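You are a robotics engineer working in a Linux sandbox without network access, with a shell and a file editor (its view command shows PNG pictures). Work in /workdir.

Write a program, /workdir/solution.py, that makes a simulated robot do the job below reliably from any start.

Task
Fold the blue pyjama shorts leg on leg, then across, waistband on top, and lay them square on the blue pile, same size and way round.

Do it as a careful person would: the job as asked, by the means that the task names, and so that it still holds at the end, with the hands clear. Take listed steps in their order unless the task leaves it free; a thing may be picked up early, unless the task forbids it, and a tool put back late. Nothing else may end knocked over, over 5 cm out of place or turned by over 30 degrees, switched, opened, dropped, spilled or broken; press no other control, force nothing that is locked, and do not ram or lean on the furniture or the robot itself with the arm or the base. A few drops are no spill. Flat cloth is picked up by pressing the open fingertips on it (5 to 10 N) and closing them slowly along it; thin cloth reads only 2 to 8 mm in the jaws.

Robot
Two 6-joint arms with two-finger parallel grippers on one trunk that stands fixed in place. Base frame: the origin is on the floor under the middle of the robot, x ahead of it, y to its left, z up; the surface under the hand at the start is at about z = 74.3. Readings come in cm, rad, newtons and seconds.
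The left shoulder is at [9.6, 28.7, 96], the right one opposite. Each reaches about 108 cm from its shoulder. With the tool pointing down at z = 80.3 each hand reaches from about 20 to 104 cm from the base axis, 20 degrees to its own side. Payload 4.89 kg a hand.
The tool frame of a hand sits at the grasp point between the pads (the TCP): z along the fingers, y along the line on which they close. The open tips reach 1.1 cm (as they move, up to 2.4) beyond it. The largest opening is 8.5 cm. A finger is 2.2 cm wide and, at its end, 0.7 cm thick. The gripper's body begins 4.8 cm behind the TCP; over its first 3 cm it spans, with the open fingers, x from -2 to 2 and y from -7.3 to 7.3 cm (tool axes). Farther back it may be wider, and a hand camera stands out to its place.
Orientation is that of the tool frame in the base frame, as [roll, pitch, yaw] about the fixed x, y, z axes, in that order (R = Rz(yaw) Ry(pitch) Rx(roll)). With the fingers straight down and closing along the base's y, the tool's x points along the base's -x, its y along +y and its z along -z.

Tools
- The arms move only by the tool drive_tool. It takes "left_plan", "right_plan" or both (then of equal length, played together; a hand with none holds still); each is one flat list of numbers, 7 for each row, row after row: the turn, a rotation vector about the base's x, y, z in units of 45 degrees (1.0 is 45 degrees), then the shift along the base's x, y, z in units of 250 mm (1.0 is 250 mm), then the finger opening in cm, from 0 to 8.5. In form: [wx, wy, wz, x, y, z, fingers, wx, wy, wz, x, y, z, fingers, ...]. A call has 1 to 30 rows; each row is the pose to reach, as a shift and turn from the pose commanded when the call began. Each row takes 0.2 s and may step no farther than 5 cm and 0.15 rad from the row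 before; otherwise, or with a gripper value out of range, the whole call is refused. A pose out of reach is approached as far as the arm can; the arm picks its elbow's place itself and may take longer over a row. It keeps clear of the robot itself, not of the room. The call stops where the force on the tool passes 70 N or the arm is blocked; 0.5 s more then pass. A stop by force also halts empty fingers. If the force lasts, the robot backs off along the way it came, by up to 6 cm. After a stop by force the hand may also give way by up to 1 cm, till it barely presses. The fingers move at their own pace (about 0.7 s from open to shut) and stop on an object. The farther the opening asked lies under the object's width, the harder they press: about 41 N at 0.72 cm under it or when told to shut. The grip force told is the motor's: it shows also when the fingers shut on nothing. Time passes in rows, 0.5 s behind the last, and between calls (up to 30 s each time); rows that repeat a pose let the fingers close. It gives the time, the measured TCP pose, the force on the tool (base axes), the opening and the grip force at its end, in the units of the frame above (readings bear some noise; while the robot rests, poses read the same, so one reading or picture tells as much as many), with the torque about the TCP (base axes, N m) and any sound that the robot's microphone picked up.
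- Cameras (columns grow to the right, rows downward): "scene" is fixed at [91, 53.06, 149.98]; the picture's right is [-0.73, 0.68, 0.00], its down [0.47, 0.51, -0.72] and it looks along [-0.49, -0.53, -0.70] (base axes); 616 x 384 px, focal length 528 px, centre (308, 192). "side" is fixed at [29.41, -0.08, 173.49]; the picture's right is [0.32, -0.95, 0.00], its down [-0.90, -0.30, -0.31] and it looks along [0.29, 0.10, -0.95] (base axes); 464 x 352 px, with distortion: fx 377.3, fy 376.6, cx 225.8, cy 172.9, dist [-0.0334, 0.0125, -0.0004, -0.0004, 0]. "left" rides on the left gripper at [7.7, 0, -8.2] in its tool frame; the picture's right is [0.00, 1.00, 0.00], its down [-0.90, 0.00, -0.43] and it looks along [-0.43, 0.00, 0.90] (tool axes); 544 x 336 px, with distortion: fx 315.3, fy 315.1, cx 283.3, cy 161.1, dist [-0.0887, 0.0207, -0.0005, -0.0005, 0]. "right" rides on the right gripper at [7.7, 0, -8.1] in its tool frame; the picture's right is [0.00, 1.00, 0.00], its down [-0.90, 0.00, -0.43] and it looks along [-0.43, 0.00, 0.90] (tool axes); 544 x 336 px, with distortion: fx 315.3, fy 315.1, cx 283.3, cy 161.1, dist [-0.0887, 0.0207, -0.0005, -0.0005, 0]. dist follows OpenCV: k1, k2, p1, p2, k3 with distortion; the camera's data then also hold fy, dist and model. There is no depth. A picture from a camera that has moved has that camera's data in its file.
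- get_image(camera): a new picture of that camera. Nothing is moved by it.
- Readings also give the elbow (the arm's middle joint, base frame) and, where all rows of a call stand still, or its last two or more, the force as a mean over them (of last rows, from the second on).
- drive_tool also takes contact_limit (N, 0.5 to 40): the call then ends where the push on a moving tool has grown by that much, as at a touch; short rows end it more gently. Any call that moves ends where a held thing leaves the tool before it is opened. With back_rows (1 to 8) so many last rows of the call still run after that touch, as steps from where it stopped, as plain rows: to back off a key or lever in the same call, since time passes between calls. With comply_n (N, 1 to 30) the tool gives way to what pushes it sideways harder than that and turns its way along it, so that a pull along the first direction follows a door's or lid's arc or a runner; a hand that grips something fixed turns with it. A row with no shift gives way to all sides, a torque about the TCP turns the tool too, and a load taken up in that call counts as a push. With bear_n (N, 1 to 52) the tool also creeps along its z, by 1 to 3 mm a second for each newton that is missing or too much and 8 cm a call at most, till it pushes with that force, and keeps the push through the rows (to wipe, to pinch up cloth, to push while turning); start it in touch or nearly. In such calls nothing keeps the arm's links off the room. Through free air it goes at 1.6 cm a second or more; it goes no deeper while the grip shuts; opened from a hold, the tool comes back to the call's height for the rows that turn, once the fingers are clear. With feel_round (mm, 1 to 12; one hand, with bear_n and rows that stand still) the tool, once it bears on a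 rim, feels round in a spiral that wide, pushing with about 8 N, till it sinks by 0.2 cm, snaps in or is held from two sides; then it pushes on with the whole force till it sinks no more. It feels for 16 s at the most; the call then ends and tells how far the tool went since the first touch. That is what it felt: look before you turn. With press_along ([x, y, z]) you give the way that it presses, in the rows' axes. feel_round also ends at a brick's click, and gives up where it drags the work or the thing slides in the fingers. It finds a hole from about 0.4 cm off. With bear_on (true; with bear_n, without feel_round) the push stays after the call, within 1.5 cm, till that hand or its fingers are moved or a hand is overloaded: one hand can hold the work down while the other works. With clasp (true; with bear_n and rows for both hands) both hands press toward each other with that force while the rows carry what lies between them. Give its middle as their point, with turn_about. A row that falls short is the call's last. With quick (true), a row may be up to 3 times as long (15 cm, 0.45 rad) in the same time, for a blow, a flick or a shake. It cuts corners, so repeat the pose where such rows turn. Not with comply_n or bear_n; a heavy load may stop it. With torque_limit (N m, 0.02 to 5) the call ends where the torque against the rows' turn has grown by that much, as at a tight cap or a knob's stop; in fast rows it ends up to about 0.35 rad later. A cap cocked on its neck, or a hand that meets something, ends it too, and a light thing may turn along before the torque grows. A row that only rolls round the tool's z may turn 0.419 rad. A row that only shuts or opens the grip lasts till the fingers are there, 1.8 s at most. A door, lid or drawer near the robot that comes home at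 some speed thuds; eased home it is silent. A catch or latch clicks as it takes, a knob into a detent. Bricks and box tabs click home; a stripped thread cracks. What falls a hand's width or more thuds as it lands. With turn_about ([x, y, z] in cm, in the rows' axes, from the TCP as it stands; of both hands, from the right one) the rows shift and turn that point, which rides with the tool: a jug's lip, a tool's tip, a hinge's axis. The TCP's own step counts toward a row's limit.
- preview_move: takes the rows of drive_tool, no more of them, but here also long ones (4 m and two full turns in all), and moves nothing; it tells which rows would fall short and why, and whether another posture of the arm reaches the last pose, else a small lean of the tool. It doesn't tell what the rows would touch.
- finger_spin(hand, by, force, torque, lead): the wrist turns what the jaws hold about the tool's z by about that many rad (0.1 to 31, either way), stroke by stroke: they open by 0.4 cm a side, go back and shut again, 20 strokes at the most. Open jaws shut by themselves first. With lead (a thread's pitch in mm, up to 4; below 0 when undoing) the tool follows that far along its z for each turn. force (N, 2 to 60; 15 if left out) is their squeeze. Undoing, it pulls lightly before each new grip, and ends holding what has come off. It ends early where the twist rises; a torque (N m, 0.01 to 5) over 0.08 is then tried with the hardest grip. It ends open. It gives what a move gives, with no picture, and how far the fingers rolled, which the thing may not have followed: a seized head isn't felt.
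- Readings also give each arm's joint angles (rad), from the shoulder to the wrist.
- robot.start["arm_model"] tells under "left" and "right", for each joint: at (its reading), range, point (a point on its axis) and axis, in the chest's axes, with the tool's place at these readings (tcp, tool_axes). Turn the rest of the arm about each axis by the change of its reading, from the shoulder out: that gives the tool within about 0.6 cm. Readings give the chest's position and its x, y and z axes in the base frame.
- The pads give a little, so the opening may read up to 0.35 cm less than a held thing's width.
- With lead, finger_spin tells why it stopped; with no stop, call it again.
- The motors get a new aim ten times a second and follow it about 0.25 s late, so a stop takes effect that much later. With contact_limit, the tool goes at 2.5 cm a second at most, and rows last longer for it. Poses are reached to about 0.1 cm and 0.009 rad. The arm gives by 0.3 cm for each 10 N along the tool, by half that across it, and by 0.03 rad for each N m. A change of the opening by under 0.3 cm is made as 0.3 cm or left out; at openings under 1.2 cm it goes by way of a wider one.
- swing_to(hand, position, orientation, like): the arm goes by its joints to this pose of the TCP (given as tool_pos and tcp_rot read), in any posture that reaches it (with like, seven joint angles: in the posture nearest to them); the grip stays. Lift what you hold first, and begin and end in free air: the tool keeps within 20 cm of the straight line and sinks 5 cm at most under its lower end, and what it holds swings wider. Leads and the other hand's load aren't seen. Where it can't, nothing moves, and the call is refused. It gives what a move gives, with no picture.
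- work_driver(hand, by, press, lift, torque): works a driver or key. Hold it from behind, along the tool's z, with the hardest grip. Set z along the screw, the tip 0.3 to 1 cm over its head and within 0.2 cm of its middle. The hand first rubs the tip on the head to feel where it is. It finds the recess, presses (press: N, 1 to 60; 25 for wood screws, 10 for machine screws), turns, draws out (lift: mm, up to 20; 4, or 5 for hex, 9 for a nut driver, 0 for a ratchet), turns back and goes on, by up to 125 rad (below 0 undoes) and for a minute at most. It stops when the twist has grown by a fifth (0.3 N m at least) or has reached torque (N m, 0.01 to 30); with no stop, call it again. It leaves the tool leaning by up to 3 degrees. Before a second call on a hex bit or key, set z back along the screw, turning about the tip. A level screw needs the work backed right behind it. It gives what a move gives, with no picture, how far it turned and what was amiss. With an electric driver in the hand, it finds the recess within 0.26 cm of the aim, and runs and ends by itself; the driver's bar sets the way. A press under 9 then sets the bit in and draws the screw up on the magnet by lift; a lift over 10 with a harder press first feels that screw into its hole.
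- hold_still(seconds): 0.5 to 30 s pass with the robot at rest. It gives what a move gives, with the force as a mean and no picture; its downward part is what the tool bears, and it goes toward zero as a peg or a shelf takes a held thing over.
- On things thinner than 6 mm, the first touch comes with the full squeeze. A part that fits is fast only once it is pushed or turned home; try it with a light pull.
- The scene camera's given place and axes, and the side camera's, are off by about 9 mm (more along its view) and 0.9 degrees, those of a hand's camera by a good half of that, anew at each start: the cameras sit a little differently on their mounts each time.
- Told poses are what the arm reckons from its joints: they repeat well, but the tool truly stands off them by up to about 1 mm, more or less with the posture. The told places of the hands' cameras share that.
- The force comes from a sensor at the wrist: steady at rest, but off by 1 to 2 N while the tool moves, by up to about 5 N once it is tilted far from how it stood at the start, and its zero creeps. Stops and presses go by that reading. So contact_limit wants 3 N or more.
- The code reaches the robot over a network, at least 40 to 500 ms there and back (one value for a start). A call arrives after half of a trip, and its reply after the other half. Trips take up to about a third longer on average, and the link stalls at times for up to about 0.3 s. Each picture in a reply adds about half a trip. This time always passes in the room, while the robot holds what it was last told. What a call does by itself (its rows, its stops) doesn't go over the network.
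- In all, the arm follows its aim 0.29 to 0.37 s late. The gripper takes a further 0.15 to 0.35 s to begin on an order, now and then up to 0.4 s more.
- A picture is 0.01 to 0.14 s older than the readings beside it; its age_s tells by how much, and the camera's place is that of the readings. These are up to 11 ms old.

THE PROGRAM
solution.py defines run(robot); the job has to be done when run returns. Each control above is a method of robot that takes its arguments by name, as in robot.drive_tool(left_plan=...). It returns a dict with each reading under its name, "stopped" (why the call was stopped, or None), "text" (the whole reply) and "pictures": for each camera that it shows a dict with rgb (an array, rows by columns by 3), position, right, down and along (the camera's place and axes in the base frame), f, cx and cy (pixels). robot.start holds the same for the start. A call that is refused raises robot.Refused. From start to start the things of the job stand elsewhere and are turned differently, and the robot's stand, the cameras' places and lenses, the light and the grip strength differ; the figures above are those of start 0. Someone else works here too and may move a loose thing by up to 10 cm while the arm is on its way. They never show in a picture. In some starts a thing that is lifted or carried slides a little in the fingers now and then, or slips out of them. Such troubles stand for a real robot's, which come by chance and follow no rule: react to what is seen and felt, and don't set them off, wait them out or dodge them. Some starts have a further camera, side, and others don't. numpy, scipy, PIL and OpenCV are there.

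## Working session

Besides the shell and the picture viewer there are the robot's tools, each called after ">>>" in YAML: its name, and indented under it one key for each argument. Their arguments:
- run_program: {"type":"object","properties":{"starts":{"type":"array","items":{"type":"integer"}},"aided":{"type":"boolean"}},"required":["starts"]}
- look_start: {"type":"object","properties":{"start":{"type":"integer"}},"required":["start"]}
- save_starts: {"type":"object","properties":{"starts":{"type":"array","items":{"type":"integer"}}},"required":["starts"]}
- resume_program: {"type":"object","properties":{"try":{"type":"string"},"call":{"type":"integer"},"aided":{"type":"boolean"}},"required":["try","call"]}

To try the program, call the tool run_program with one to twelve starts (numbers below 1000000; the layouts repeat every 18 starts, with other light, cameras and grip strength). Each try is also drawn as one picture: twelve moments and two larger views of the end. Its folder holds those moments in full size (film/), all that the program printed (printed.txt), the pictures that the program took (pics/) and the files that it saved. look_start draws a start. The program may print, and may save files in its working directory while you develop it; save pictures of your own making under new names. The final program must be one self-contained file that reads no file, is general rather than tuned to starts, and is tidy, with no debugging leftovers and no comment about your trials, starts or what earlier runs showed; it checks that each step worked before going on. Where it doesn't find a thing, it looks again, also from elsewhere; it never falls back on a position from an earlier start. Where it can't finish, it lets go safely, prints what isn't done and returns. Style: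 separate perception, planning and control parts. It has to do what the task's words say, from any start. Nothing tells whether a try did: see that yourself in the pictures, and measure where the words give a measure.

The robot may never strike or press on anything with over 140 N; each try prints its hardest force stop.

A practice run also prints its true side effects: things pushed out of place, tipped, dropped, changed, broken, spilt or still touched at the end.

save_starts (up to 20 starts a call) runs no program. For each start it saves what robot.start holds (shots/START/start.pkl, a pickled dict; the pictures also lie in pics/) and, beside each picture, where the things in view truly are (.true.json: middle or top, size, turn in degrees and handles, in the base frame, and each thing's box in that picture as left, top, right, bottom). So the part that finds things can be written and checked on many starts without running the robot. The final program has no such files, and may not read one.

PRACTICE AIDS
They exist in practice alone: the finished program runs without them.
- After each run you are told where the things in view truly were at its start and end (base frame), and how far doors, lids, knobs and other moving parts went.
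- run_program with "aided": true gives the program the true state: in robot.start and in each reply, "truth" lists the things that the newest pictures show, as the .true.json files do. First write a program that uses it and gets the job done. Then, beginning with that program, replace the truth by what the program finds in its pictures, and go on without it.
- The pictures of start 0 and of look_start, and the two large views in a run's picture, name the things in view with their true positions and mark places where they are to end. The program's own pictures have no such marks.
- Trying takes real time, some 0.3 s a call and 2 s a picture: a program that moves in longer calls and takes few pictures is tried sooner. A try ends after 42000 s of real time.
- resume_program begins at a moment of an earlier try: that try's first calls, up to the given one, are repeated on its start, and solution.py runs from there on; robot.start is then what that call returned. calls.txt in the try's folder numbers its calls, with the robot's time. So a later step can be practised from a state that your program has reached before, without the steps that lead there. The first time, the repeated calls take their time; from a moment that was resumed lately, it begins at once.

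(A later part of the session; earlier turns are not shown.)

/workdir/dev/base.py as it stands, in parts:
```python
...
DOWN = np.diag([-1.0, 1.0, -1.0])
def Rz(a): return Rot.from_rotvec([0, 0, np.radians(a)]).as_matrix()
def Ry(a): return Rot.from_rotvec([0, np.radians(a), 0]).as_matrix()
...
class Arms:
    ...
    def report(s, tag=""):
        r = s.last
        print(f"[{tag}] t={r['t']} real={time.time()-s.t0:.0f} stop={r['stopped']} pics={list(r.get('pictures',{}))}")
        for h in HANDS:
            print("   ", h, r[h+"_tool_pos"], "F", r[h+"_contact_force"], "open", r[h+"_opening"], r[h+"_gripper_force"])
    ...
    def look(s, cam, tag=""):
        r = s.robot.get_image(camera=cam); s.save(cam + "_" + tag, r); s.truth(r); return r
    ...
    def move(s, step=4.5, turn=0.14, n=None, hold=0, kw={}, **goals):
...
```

View /workdir/runs/002_start0/film.png

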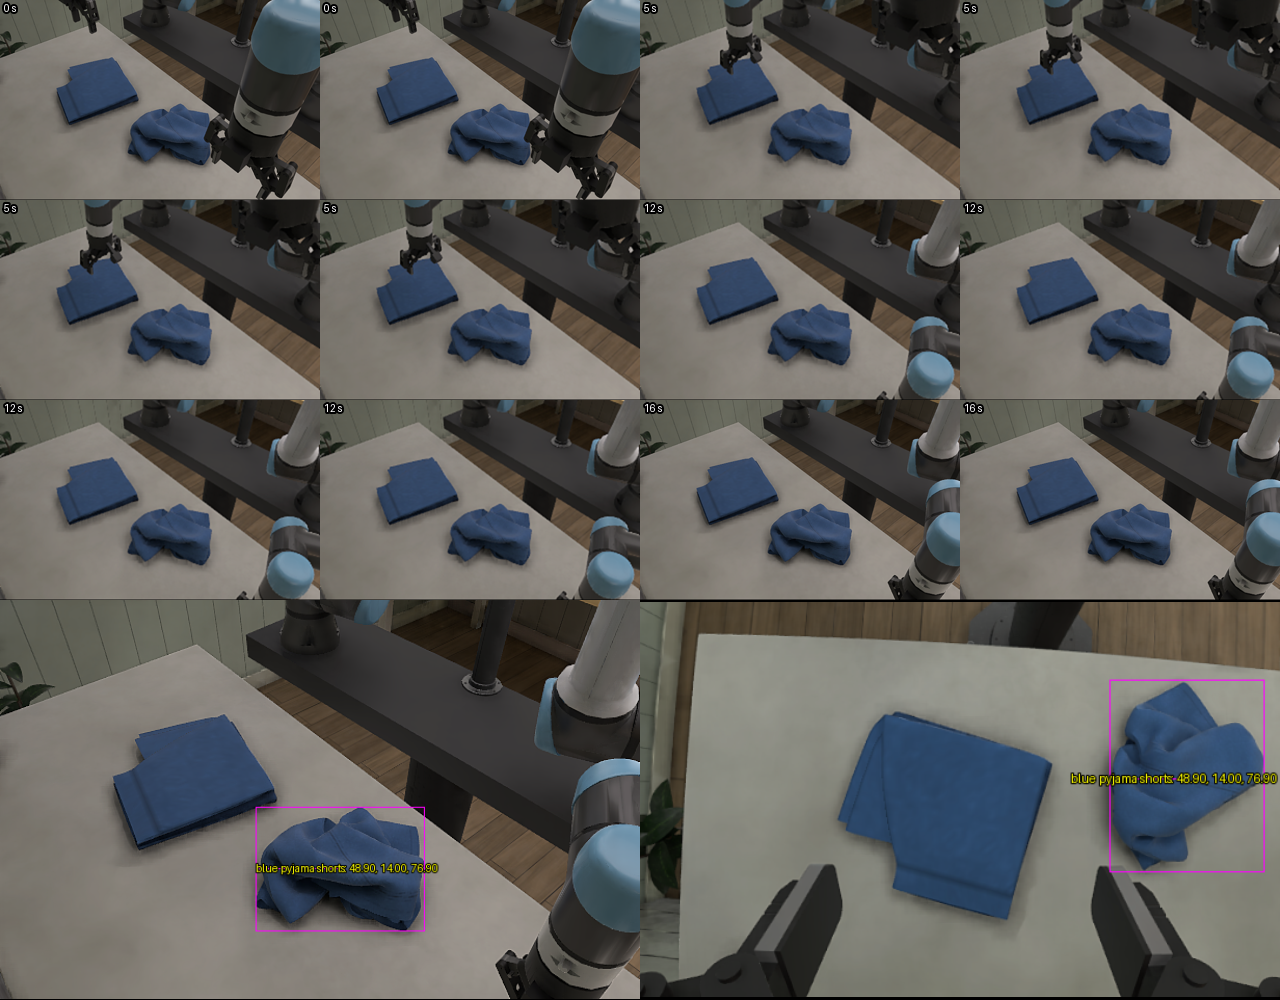

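```bash
cd /workdir && cat > dev/m.py <<'E'
import sys,cv2,numpy as np,os
# montage: m.py scale cols files...
sc=float(sys.argv[1]); cols=int(sys.argv[2]); ims=[]
for f in sys.argv[3:]:
    im=cv2.imread(f); im=cv2.resize(im,None,fx=sc,fy=sc,interpolation=cv2.INTER_CUBIC if sc>1 else cv2.INTER_AREA)
    g=float(os.environ.get('G',1.3)); im=np.clip(im*g,0,255).astype(np.uint8)
    cv2.putText(im,os.path.basename(f)[:-4],(4,14),0,0.5,(0,255,255),1); ims.append(im)
H=max(i.shape[0] for i in ims); W=max(i.shape[1] for i in ims)
ims=[cv2.copyMakeBorder(i,0,H-i.shape[0],0,W-i.shape[1],0) for i in ims]
while len(ims)%cols: ims.append(np.zeros((H,W,3),np.uint8))
cv2.imwrite('/workdir/dev/m.jpg',np.vstack([np.hstack(ims[i:i+cols]) for i in range(0,len(ims),cols)]),[1,92])
E
P=runs/002_start0/pics; G=1.6 python3 dev/m.py 1.7 2 $P/002_left.png $P/003_right.png $P/006_left.png $P/007_right.png
```

```text
(no output)
```

View /workdir/dev/m.jpg

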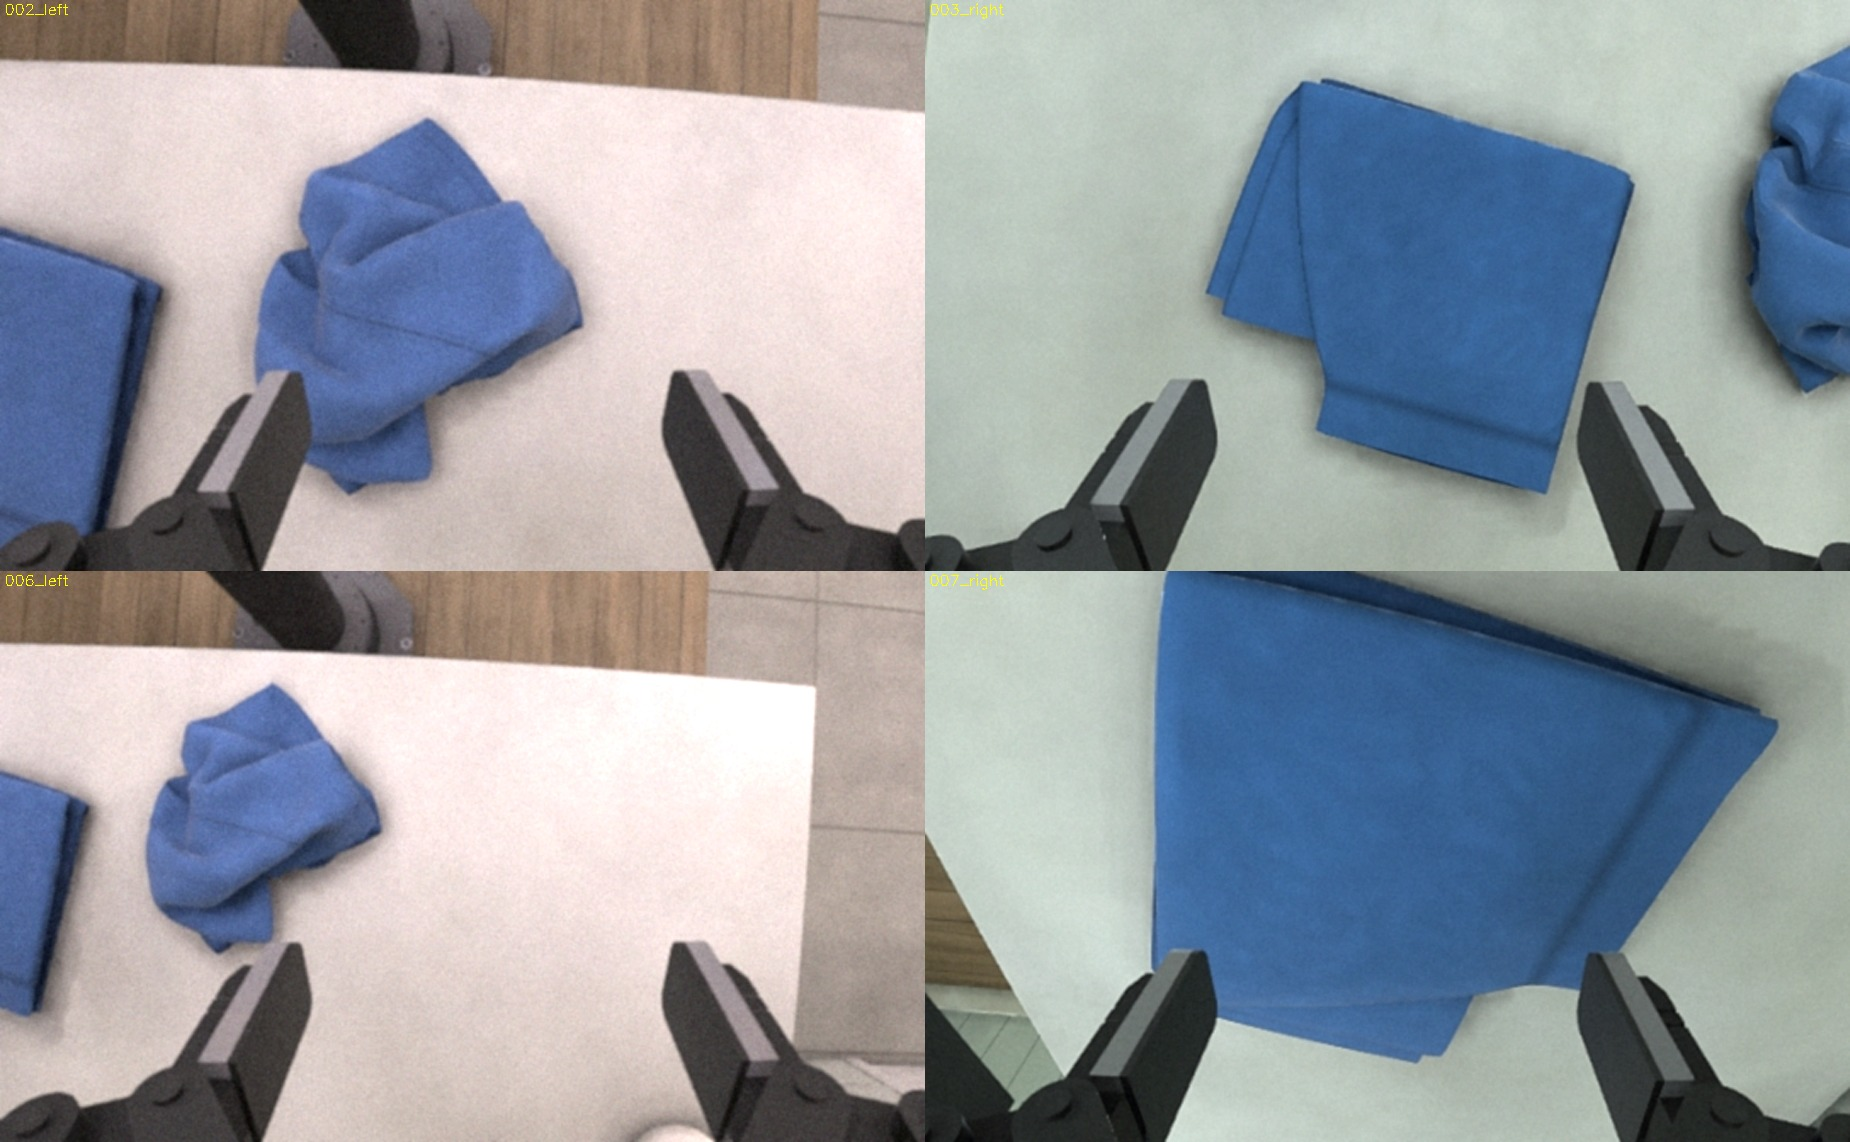

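```bash
cd /workdir && cat > dev/e2.py <<'E'

def run(robot):
    a = Arms(robot)
    V = Ry(25.6) @ DOWN
    R = Rz(-60) @ DOWN
    a.move(left=([52, 22, 90], R, 5.0), right=([55, -25, 110], Rz(90) @ Ry(-50) @ DOWN, None)); a.report("over")
    a.move(left=([52, 22, 80], R, 5.0)); 
    a.move(left=([52, 22, 75], R, 5.0), step=0.4, kw=dict(contact_limit=4)); a.report("touch")
    a.look("left")
    a.move(left=(a.pos["left"] + [0, 0, 0.3], None, 0), n=8, hold=3); a.report("shut")
    a.look("left")
    a.move(left=([55, 22, 105], None, None), step=3); a.report("up")
    a.look("right")
    a.move(left=([55, 22, 135], None, None), step=3); a.report("up")
    a.look("right"); a.look("left"); a.look("scene")
    a.last = robot.hold_still(seconds=2); a.report("still")
    a.look("right")
    a.move(left=(None, Rz(30) @ DOWN, None)); a.report("turn")
    a.look("right")
    a.move(left=(None, Rz(120) @ DOWN, None)); a.report("turn")
    a.look("right")
E
cat dev/base.py dev/e2.py > solution.py
```

```text
(no output)
```

>>> run_program:
  starts: [0]
  aided: true

```text
start 0: the program ran to its end; ended at 27 s after 18 calls; force stops 0; side effects: pyjama shorts is still touched; picture: runs/003_start0/film.png
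truly, at the start (base frame, cm): blue pyjama shorts middle [48.9, 14.0, 76.9], its own corners (two of the hem, then the upper outer ends) [[50.7, 21.9, 74.4], [53.6, 4.5, 74.4], [48.3, 15.0, 76.4], [51.1, 16.3, 77.1]], the middle of its top edge [52.1, 21.6, 76.7], 21% lying open; folded pyjama shorts middle [54.9, -26.2, 76.7], turned -105.0 degrees; folded pyjama shorts middle [53.5, -25.0, 75.1], turned -107.0 degrees; snake plant middle [91.6, 62.7, 99.3], turned -82.0 degrees
truly, at the end (base frame, cm): blue pyjama shorts middle [54.8, 22.5, 109.2], its own corners (two of the hem, then the upper outer ends) [[56.0, 24.7, 85.4], [45.1, 27.7, 87.3], [54.8, 18.2, 110.8], [62.1, 17.1, 114.0]], the middle of its top edge [58.6, 13.3, 115.7], 15% lying open; folded pyjama shorts middle [54.9, -26.2, 76.7], turned -105.0 degrees; folded pyjama shorts middle [53.5, -25.0, 75.1], turned -107.0 degrees
7.6]}
[up] t=17.4 real=192 stop=None pics=[]
    left [54.93, 22.02, 134.92] F [0.5, 0.1, -3.5] open 0.21 41.4
    right [55.01, -24.98, 110.03] F [0.2, 1.6, -2.1] open 8.51 0.2
    truth {'centre': [55.5, 21.4, 109.5], 'corners': [[58.7, 9.8, 88.4], [66.2, 25.8, 106.7], [48.6, 31.3, 109.8], [45.4, 17.0, 96.7]], 'top_z': 132.9, 'own_corners': [[54.6, 21.1, 85.6], [58.7, 11.0, 87.5], [59.1, 24.7, 111.3], [53.4, 30.1, 114.1]], 'lies_open': 0.15, 'neck': [58.2, 30.8, 116.8]}
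    truth {'centre': [55.6, 21.3, 109.5], 'corners': [[57.9, 9.5, 88.3], [66.4, 25.1, 106.7], [49.3, 31.5, 109.7], [45.2, 17.6, 96.6]], 'top_z': 132.9, 'own_corners': [[55.0, 20.7, 85.6], [57.9, 10.6, 87.5], [59.4, 24.4, 111.2], [53.7, 30.0, 114.0]], 'lies_open': 0.15, 'neck': [58.4, 30.6, 116.6]}
    truth {'centre': [55.6, 21.2, 109.4], 'corners': [[57.4, 9.4, 88.3], [66.5, 24.7, 106.6], [53.2, 32.8, 118.0], [45.2, 18.1, 96.6]], 'top_z': 132.9, 'own_corners': [[54.8, 20.2, 85.6], [57.4, 10.5, 87.5], [59.4, 24.1, 111.2], [53.7, 29.8, 114.0]], 'lies_open': 0.14, 'neck': [58.4, 30.4, 116.5]}
[still] t=20.2 real=220 stop=None pics=[]
    left [54.94, 22.02, 134.89] F [0.7, 0.2, -3.1] open 0.21 40.7
    right [55.01, -24.98, 110.03] F [0.2, 1.8, -2.1] open 8.51 0.0
    truth {'centre': [55.4, 21.3, 109.4], 'corners': [[61.2, 11.0, 88.2], [64.4, 28.3, 106.7], [46.8, 29.9, 109.7], [46.6, 14.2, 96.6]], 'top_z': 132.9, 'own_corners': [[54.2, 20.4, 85.5], [60.8, 12.1, 87.4], [58.1, 25.3, 111.3], [51.6, 29.6, 114.0]], 'lies_open': 0.15, 'neck': [56.5, 31.2, 116.8]}
[turn] t=23.4 real=251 stop=None pics=[]
    left [55.03, 22.02, 134.96] F [0.5, -0.4, -3.5] open 0.21 40.7
    right [55.01, -24.98, 110.03] F [0.3, 1.8, -2.2] open 8.51 0.0
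    truth {'centre': [55.5, 22.3, 109.3], 'corners': [[47.4, 13.4, 109.6], [63.7, 14.5, 96.6], [65.2, 29.3, 88.1], [47.4, 30.2, 106.4]], 'top_z': 133.0, 'own_corners': [[56.9, 21.2, 85.5], [64.2, 28.8, 87.3], [51.3, 24.3, 110.8], [48.3, 17.1, 113.9]], 'lies_open': 0.14, 'neck': [45.8, 21.4, 116.0]}
[turn] t=26.6 real=282 stop=None pics=[]
    left [55.07, 22.05, 134.96] F [1.9, -0.3, -3.1] open 0.21 40.5
    right [55.01, -24.98, 110.03] F [0.2, 1.8, -2.2] open 8.51 0.0
    truth {'centre': [54.8, 22.5, 109.2], 'corners': [[51.2, 12.1, 106.3], [65.5, 16.9, 108.5], [58.5, 33.9, 96.7], [44.5, 28.7, 88.2]], 'top_z': 133.0, 'own_corners': [[56.0, 24.7, 85.4], [45.3, 28.0, 87.3], [54.7, 18.2, 110.7], [61.9, 17.0, 114.0]], 'lies_open': 0.14, 'neck': [58.4, 13.2, 115.7]}
```

```bash
cd /workdir; grep -v truth runs/003_start0/printed.txt | head -16; P=runs/003_start0/pics; G=1.4 python3 dev/m.py 1.1 3 $(ls $P/*.png | grep -v 000_)
```

```text
[over] t=3.5 real=2 stop=None pics=[]
    left [51.99, 22.03, 90.05] F [0.0, 0.4, 0.1] open 4.99 0.1
    right [55.01, -25.0, 110.04] F [0.4, 1.8, -2.5] open 8.51 0.0
[touch] t=7.0 real=45 stop=stopped in row 8 (left hand): the force on the tool changed by as much as was asked; the commanded pose now lies on the row's line, as far along as the tool got pics=[]
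    left [51.96, 22.0, 78.15] F [0.2, -0.9, 3.2] open 5.04 1.1
    right [55.01, -24.99, 110.03] F [0.3, 1.7, -2.1] open 8.51 0.1
[shut] t=12.0 real=109 stop=None pics=[]
    left [51.95, 22.07, 78.43] F [-0.2, -1.3, 1.8] open 0.21 40.2
    right [55.0, -24.99, 110.04] F [0.2, 1.6, -2.2] open 8.51 0.1
[up] t=14.6 real=150 stop=None pics=[]
    left [54.99, 22.02, 104.88] F [0.7, -0.7, -2.3] open 0.21 40.7
    right [55.01, -24.98, 110.03] F [0.2, 1.7, -2.4] open 8.51 0.1
[up] t=17.4 real=192 stop=None pics=[]
    left [54.93, 22.02, 134.92] F [0.5, 0.1, -3.5] open 0.21 41.4
    right [55.01, -24.98, 110.03] F [0.2, 1.6, -2.1] open 8.51 0.2
[still] t=20.2 real=220 stop=None pics=[]
```

View /workdir/dev/m.jpg

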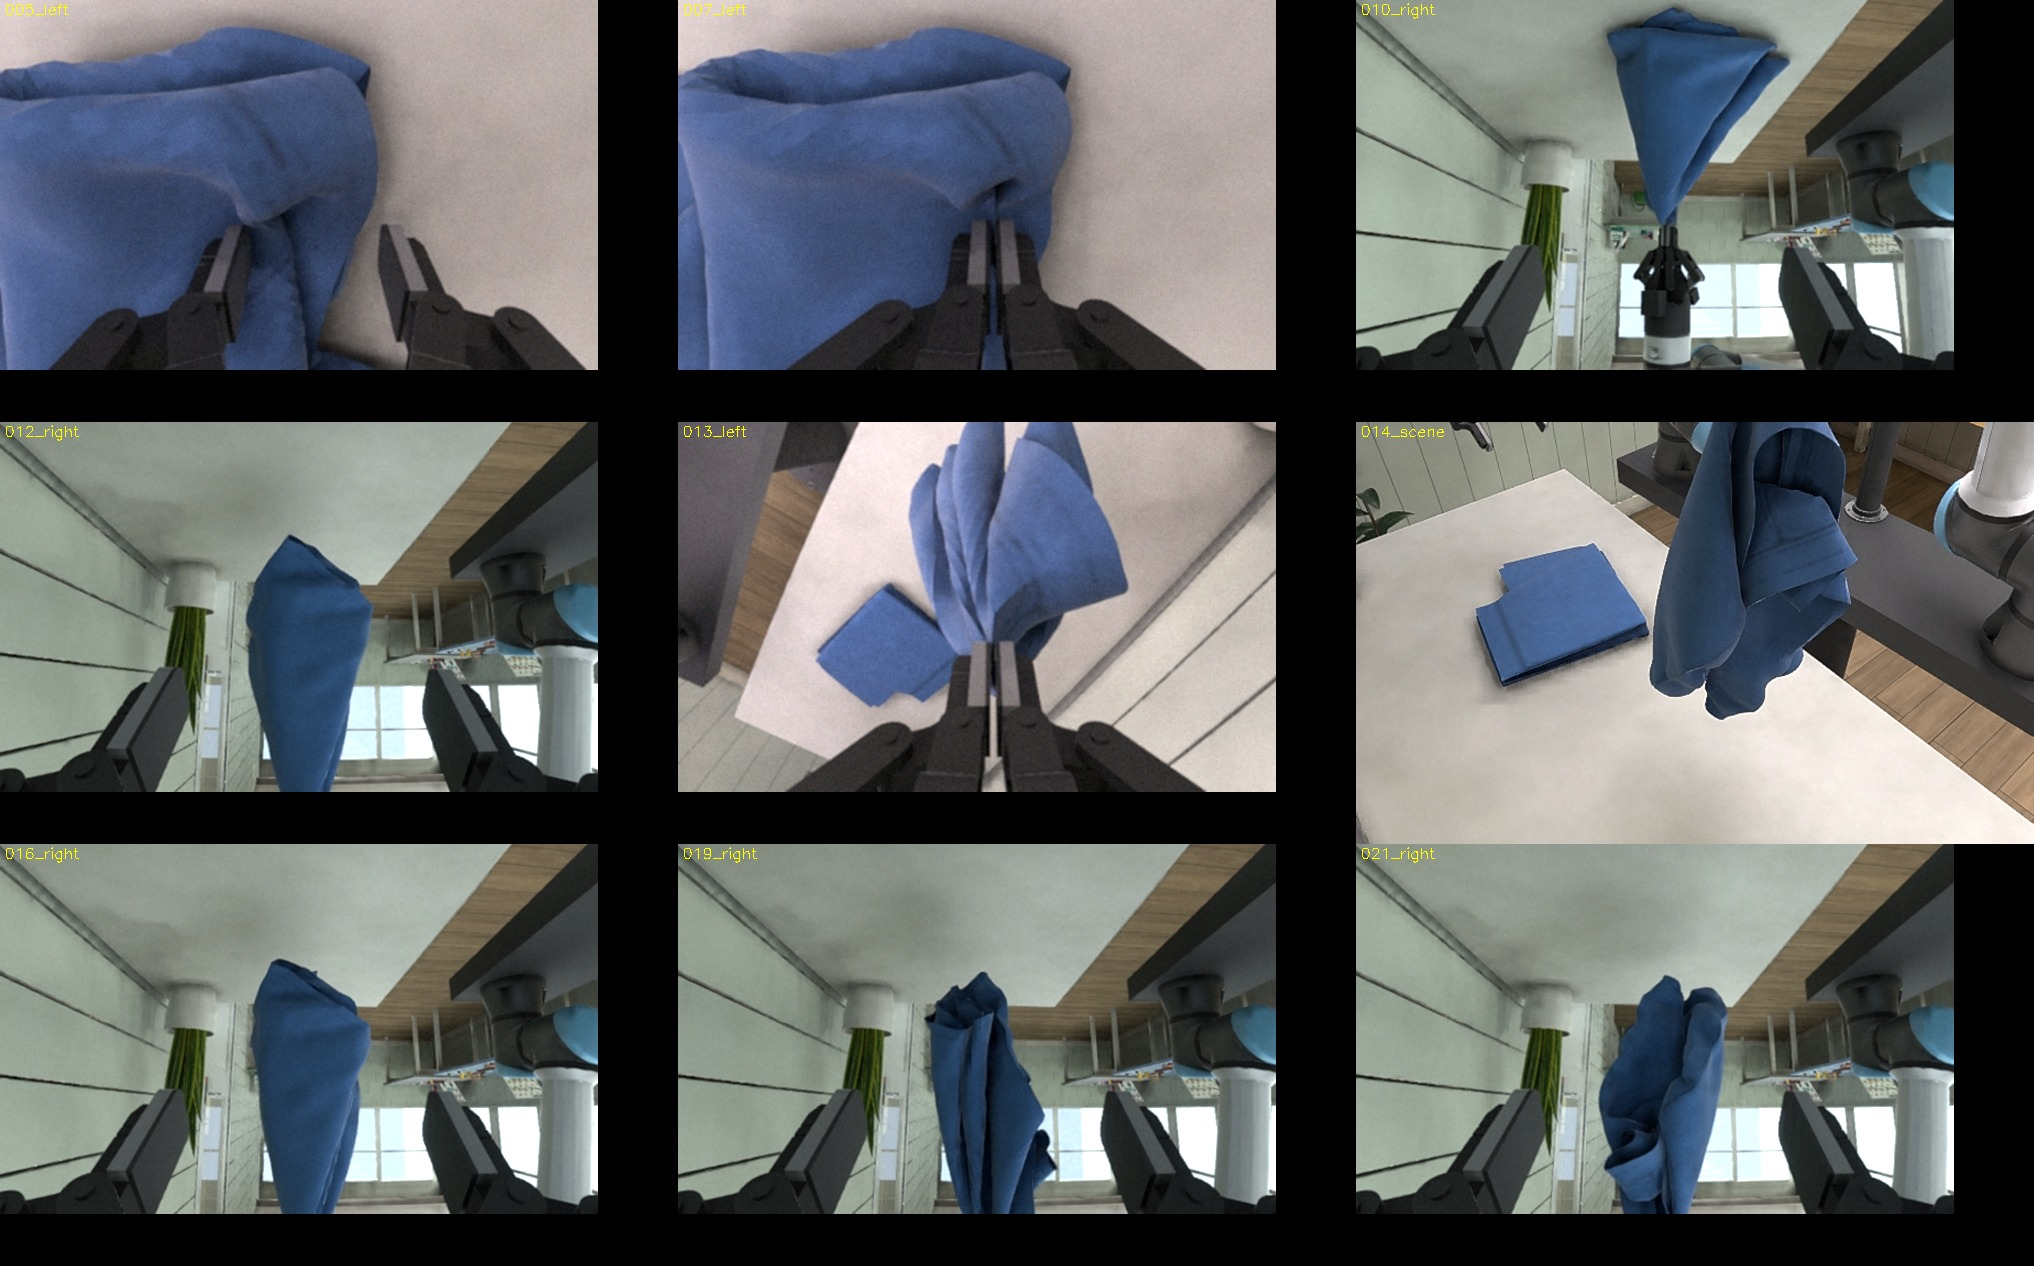

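```bash
cd /workdir && cat > dev/vis.py <<'E'
def project(pic, P):
    d = np.asarray(P, float) - pic["position"]
    z = d @ pic["along"]; z = np.where(z > 1e-3, z, np.nan)
    x, y = d @ pic["right"] / z, d @ pic["down"] / z
    k1, k2, p1, p2, k3 = pic.get("dist", np.zeros(5))
    r = x * x + y * y; g = 1 + r * (k1 + r * (k2 + r * k3))
    u = x * g + 2 * p1 * x * y + p2 * (r + 2 * x * x); v = y * g + p1 * (r + 2 * y * y) + 2 * p2 * x * y
    return np.stack([pic["f"] * u + pic["cx"], pic.get("fy", pic["f"]) * v + pic["cy"]], -1)
def rays(pic, uv):
    K = np.array([[pic["f"], 0, pic["cx"]], [0, pic.get("fy", pic["f"]), pic["cy"]], [0, 0, 1.0]])
    n = cv2.undistortPoints(np.asarray(uv, float).reshape(-1, 1, 2), K, np.asarray(pic.get("dist", np.zeros(5)), float)).reshape(-1, 2)
    d = n[:, :1] * pic["right"] + n[:, 1:] * pic["down"] + pic["along"]
    return d / np.linalg.norm(d, axis=1, keepdims=True)
def onplane(pic, uv, z):
    d = rays(pic, uv); return pic["position"] + d * ((z - pic["position"][2]) / d[:, 2:])
def ortho(pic, z, x0, x1, y0, y1, res=0.2):
    X, Y = np.meshgrid(np.arange(x0, x1, res), np.arange(y0, y1, res), indexing="ij")
    uv = np.nan_to_num(project(pic, np.stack([X, Y, np.full_like(X, z)], -1)), nan=-1).astype(np.float32)
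    return cv2.remap(pic["rgb"], uv[..., 0], uv[..., 1], cv2.INTER_LINEAR)
E
cat > dev/lib.py <<'E'
exec(open('/workdir/dev/base.py').read()); exec(open('/workdir/dev/vis.py').read())
def loadpic(f):
    p={k:(np.array(v,float) if isinstance(v,list) else v) for k,v in json.load(open(f[:-4]+'.json')).items()}
    p['rgb']=cv2.imread(f)[:,:,::-1].copy(); return p
E
cat > dev/t1.py <<'E'
from lib import *
for f in ['003_right','009_right']:
    p=loadpic(f'/workdir/runs/002_start0/pics/{f}.png')
    im=cv2.GaussianBlur(p['rgb'].astype(np.float32),(0,0),0.7); m=((im[...,2]-im[...,0])/(im[...,2]+im[...,0]+1)>0.15).astype(np.uint8)
    c=max(cv2.findContours(m,0,1)[0],key=cv2.contourArea); c=cv2.approxPolyDP(c,1.2,True)
    P=onplane(p,c.reshape(-1,2),77.2)
    print(np.round(np.c_[P[:,:2],((P-[54.9,-26.2,0])@Rz(-105))[:,:2]],1))
E
cd dev && python3 t1.py
```

```text
[[ 39.4 -34.2  11.7 -12.9]
 [ 41.3 -36.1  13.  -10.6]
 [ 43.3 -37.1  13.5  -8.4]
 [ 50.  -39.8  14.4  -1.2]
 [ 56.  -41.7  14.6   5.1]
 [ 56.7 -40.4  13.3   5.4]
 [ 57.6 -40.4  13.1   6.3]
 [ 57.9 -40.2  12.7   6.5]
 [ 59.4 -34.    6.3   6.4]
 [ 60.  -33.2   5.4   6.7]
 [ 62.6 -32.4   4.    9.1]
 [ 63.7 -32.4   3.7  10.1]
 [ 66.3 -33.1   3.7  12.8]
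 [ 66.8 -33.    3.5  13.2]
 [ 70.1 -22.4  -7.6  13.7]
 [ 71.8 -15.8 -14.4  13.6]
 [ 71.8 -15.  -15.2  13.4]
 [ 58.2 -11.4 -15.1  -0.7]
 [ 48.3  -8.2 -15.7 -11. ]
 [ 47.4  -8.1 -15.6 -11.9]
 [ 46.6  -8.5 -15.  -12.6]
 [ 44.7 -13.3  -9.9 -13.2]
 [ 42.8 -20.8  -2.1 -13.1]
 [ 39.1 -32.3  10.  -13.7]
 [ 39.4 -32.8  10.4 -13.3]]
[[ 39.1 -34.2  11.8 -13.2]
 [ 40.8 -35.9  13.  -11.1]
 [ 42.9 -37.   13.5  -8.8]
 [ 49.  -39.5  14.3  -2.2]
 [ 55.8 -41.6  14.6   4.8]
 [ 56.5 -40.3  13.2   5.2]
 [ 57.3 -40.5  13.2   6. ]
 [ 57.9 -39.7  12.3   6.3]
 [ 59.7 -33.1   5.4   6.4]
 [ 62.2 -32.4   4.1   8.6]
 [ 64.  -32.4   3.6  10.4]
 [ 66.1 -33.    3.6  12.6]
 [ 66.7 -32.8   3.3  13.1]
 [ 70.1 -21.7  -8.3  13.5]
 [ 71.7 -15.  -15.2  13.3]
 [ 60.7 -12.  -15.2   1.9]
 [ 49.7  -8.4 -15.9  -9.6]
 [ 46.9  -7.8 -15.7 -12.5]
 [ 45.6  -9.9 -13.4 -13.2]
 [ 38.8 -31.5   9.3 -14.2]]
```

```bash
cd /workdir
cat > dev/t2.py <<'E'
from lib import *
ims=[]
for i in range(18):
    s=pickle.load(open(f'/workdir/shots/{i}/start.pkl','rb'))
    z=json.load(open(f'/workdir/shots/{i}/pics/000_side.true.json'))['things'][0]['centre'][2]-2.6
    out=None
    for c in ['scene','right','left','side']:
        o=ortho(s['pictures'][c],z,10,140,-100,110,0.5)
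        out=o if out is None else np.where(cv2.erode((o.sum(2)>0).astype(np.uint8),np.ones((3,3)))[...,None]>0,o,out)
    out=np.ascontiguousarray(out[:,:,::-1])
    for y,col in((42,(0,255,0)),(-42,(0,0,255))):
        for r in (92,104): cv2.circle(out,(int((y+100)*2),-8),r*2,col,1)
    out=np.ascontiguousarray(out[::-1,::-1]); cv2.putText(out,str(i),(5,20),0,0.7,(0,255,255),2)
    ims.append(out)
ims+= [ims[0]*0]*2
cv2.imwrite('m.jpg',np.vstack([np.hstack(ims[r*4:r*4+4]) for r in range(5)]))
E
cd dev && python3 t2.py
```

```text
(no output)
```

View /workdir/dev/m.jpg

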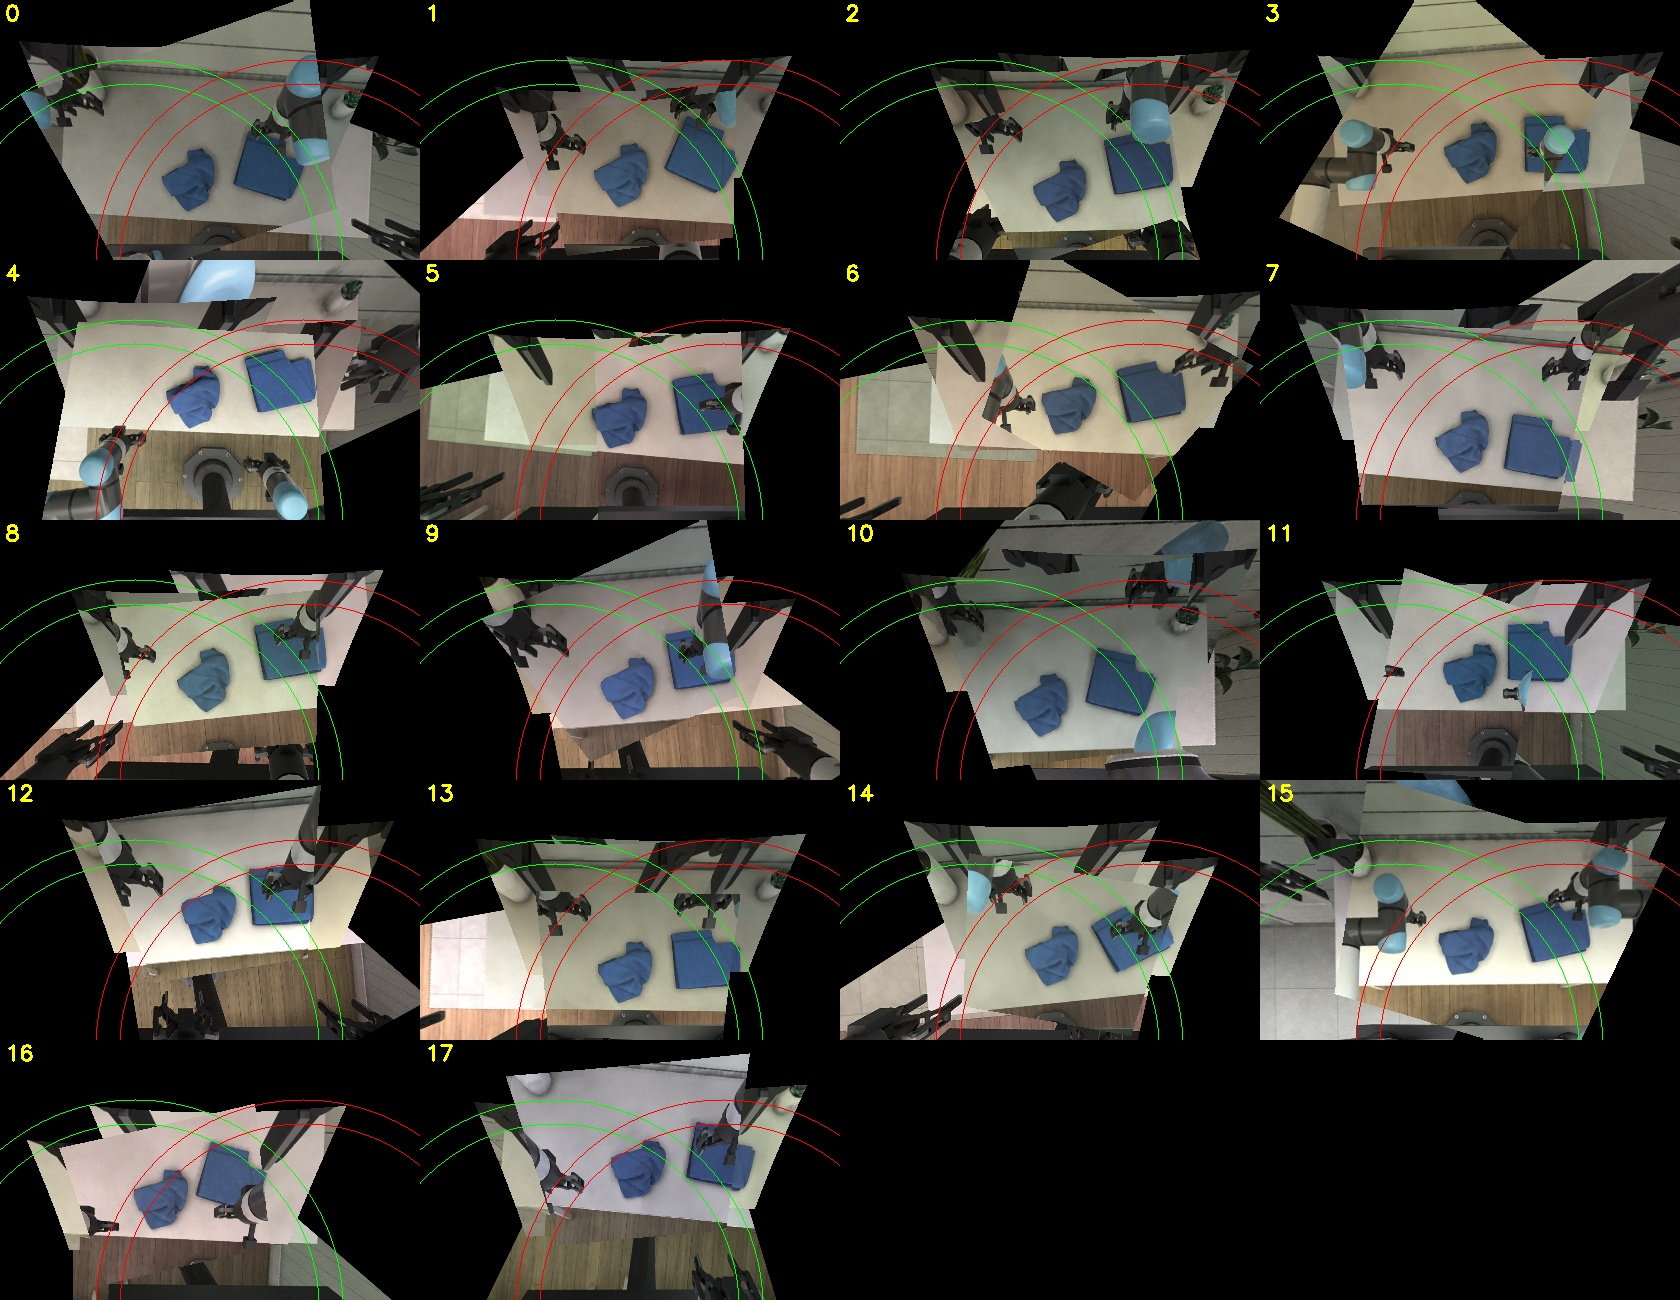

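```bash
cd /workdir && cat > dev/x.py <<'E'

def tip_reach(w): return -3.3 + np.sqrt(5.7**2 - (w / 2 - 0.6)**2)
def blue(rgb):
    im = cv2.GaussianBlur(rgb.astype(np.float32), (0, 0), 0.8)
    m = ((im[..., 2] - im[..., 0]) / (im[..., 2] + im[..., 0] + 8) > 0.18).astype(np.uint8)
    return cv2.morphologyEx(m, cv2.MORPH_OPEN, np.ones((3, 3), np.uint8))
def cam_pose(eye, target, up_hint):
    al = np.array(target, float) - eye; al /= np.linalg.norm(al)
    dn = np.array(up_hint, float); dn = dn - al * (dn @ al); dn /= np.linalg.norm(dn)
    C = np.c_[np.cross(dn, al), dn, al]
    T = np.array([[0, 1, 0], [-0.9016, 0, -0.4326], [-0.4326, 0, 0.9016]]).T
    R = Rot.from_matrix(C @ T.T).as_matrix()
    return np.array(eye, float) - R @ [7.7, 0, -8.2], R
def down_closing(d, near=0):
    a = np.degrees(np.arctan2(d[1], d[0])) - 90
    return Rz((a - near + 90) % 180 - 90 + near) @ DOWN
def shorts(r): return [t for t in r["truth"] if "lies_open" in t][0]
def pinch(a, Z, w=4.0, force=6, above=1.5, **at):
    a.move(**{h: ([p[0], p[1], Z + 9], R, w) for h, (p, R) in at.items()})
    a.move(**{h: ([p[0], p[1], Z + tip_reach(w) + above], R, w) for h, (p, R) in at.items()}, step=3)
    for h, (p, R) in at.items():
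        a.move(**{h: ([p[0], p[1], Z + tip_reach(w) - 0.5], R, w)}, step=0.4, kw=dict(contact_limit=force))
    a.report("touch")
    a.move(**{h: (a.pos[h] - [0, 0, 0.1], None, 0) for h in at}, n=5, hold=1); a.report("shut")
E
cat > dev/e3.py <<'E'

def lowest(a, holder, looker):
    pic = a.look(looker, "hang")["pictures"][looker]
    m = blue(pic["rgb"]); n, lab, st, _ = cv2.connectedComponentsWithStats(m)
    v, u = np.nonzero(lab == 1 + np.argmax(st[1:, 4]))
    d = rays(pic, np.c_[u, v]); nrm = a.pos[holder] - pic["position"]; nrm[2] = 0
    P = pic["position"] + d * ((nrm @ nrm) / (d @ nrm))[:, None]
    low = P[np.argmin(P[:, 2])]; print("lowest", low); return low
def tip(a, looker, Z, c, way):
    pic = a.look(looker, "tip")["pictures"][looker]
    m = blue(pic["rgb"]); n, lab, st, _ = cv2.connectedComponentsWithStats(m)
    best = None
    for k in range(1, n):
        if st[k, 4] < 500: continue
        v, u = np.nonzero(lab == k); P = onplane(pic, np.c_[u, v], Z + 0.6)[:, :2]
        d = np.linalg.norm(P - (c - 12 * way), axis=1).min()
        if best is None or d < best[0]: best = (d, P)
    P = best[1]; t = P[np.argmax(P @ way)]
    inn = P[np.linalg.norm(P - t, axis=1) < 5].mean(0) - t; inn /= np.linalg.norm(inn)
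    print("tip", t, inn); return t, inn
def run(robot):
    a = Arms(robot); T = shorts(robot.start); Z = T["centre"][2] - 2.6
    c = np.array(T["centre"][:2]); var = {489: 0, 506: 1, 483: 2, 485: 3}[int(round(c[0] * 10))]
    V = Ry(25.6) @ DOWN; H = c + [6, 4]
    corners = np.array(T["corners"]); near = corners[np.argmin(corners[:, 0])]; far = corners[np.argmax(corners[:, 0])]
    g = [np.array(T["neck"]), near + [2.5, 0, 0], far - [3, 0, 0], np.array(T["centre"])][var]
    a.move(right=(*cam_pose([H[0], H[1] - 45, Z + 32], [H[0], H[1], Z + 22], [0, 0, 1]), None), left=([g[0], g[1], Z + 16], DOWN, 4))
    pinch(a, Z, left=(g, DOWN), above=[4, 1.5, 3, 6][var])
    a.move(left=([H[0], H[1], Z + 66], None, None), step=4.5, hold=3); a.report("up")
    low = lowest(a, "left", "right")
    z = a.pos["left"][2] - (low[2] - Z) + 3
    a.move(left=([H[0], H[1], z], None, None))
    a.move(left=([H[0], H[1] + 32, z - 24], None, None), right=([H[0] + 5, H[1], Z + 28], V, 8.5), step=3)
    t, inn = tip(a, "right", Z, H + [0, 5], np.array([0, -1.0]))
    pinch(a, Z, right=(t + 2.2 * inn, down_closing([-inn[1], inn[0]], 40)))
    a.look("right", "held")
    a.move(left=(None, None, 8.5))
    H2 = H + [0, 14]; az = np.degrees(np.arctan2(H2[1] + 42, H2[0] - 6))
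    tilt = Rz(az) @ Ry(-70) @ Rz(-az)
    a.move(right=([H2[0], H2[1], Z + 76], tilt @ a.rot["right"], None), left=(*cam_pose([H2[0] - 15, H2[1] + 45, Z + 35], [H2[0], H2[1], Z + 30], [0, 0, 1]), None), hold=3); a.report("up")
    low = lowest(a, "right", "left"); a.look("scene")
    z = a.pos["right"][2] - (low[2] - Z) + 3
    a.move(right=([H2[0], H2[1], z], None, None))
    a.move(right=([H2[0], H2[1] - 36, z - 28], tilt.T @ a.rot["right"], None), left=([H2[0] + 5, H2[1], Z + 28], V, 8.5), step=3)
    t, inn = tip(a, "left", Z, H2 - [0, 5], np.array([0, 1.0]))
    pinch(a, Z, left=(t + 2.2 * inn, down_closing([-inn[1], inn[0]], -40)))
    a.look("left", "held")
    y0 = a.pos["right"][1]; x0 = H[0] - 16
    a.move(left=([x0, y0 + 55, Z + 52], None, None), right=([x0, y0 + 5, Z + 52], None, None), hold=2); a.report("two")
    a.move(left=([x0, y0 + 75, Z + 52], None, None), right=([x0, y0 - 10, Z + 52], None, None), step=1, kw=dict(contact_limit=4)); a.report("taut")
    a.look("left"); a.look("right"); a.look("scene")
    d = np.array([48, 4, -46])
    a.move(left=(a.pos["left"] + d, None, None), right=(a.pos["right"] + d, None, None), step=3.5); a.report("laid")
    a.move(left=(None, None, 5), right=(None, None, 5))
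    a.move(left=([H[0] + 15, H[1] + 12, Z + 55], V, 8.5), right=([55, -30, Z + 40], DOWN, 8.5))
    a.look("left", "laid"); a.report("end")
E
cat dev/base.py dev/vis.py dev/x.py dev/e3.py > solution.py
```

```text
(no output)
```

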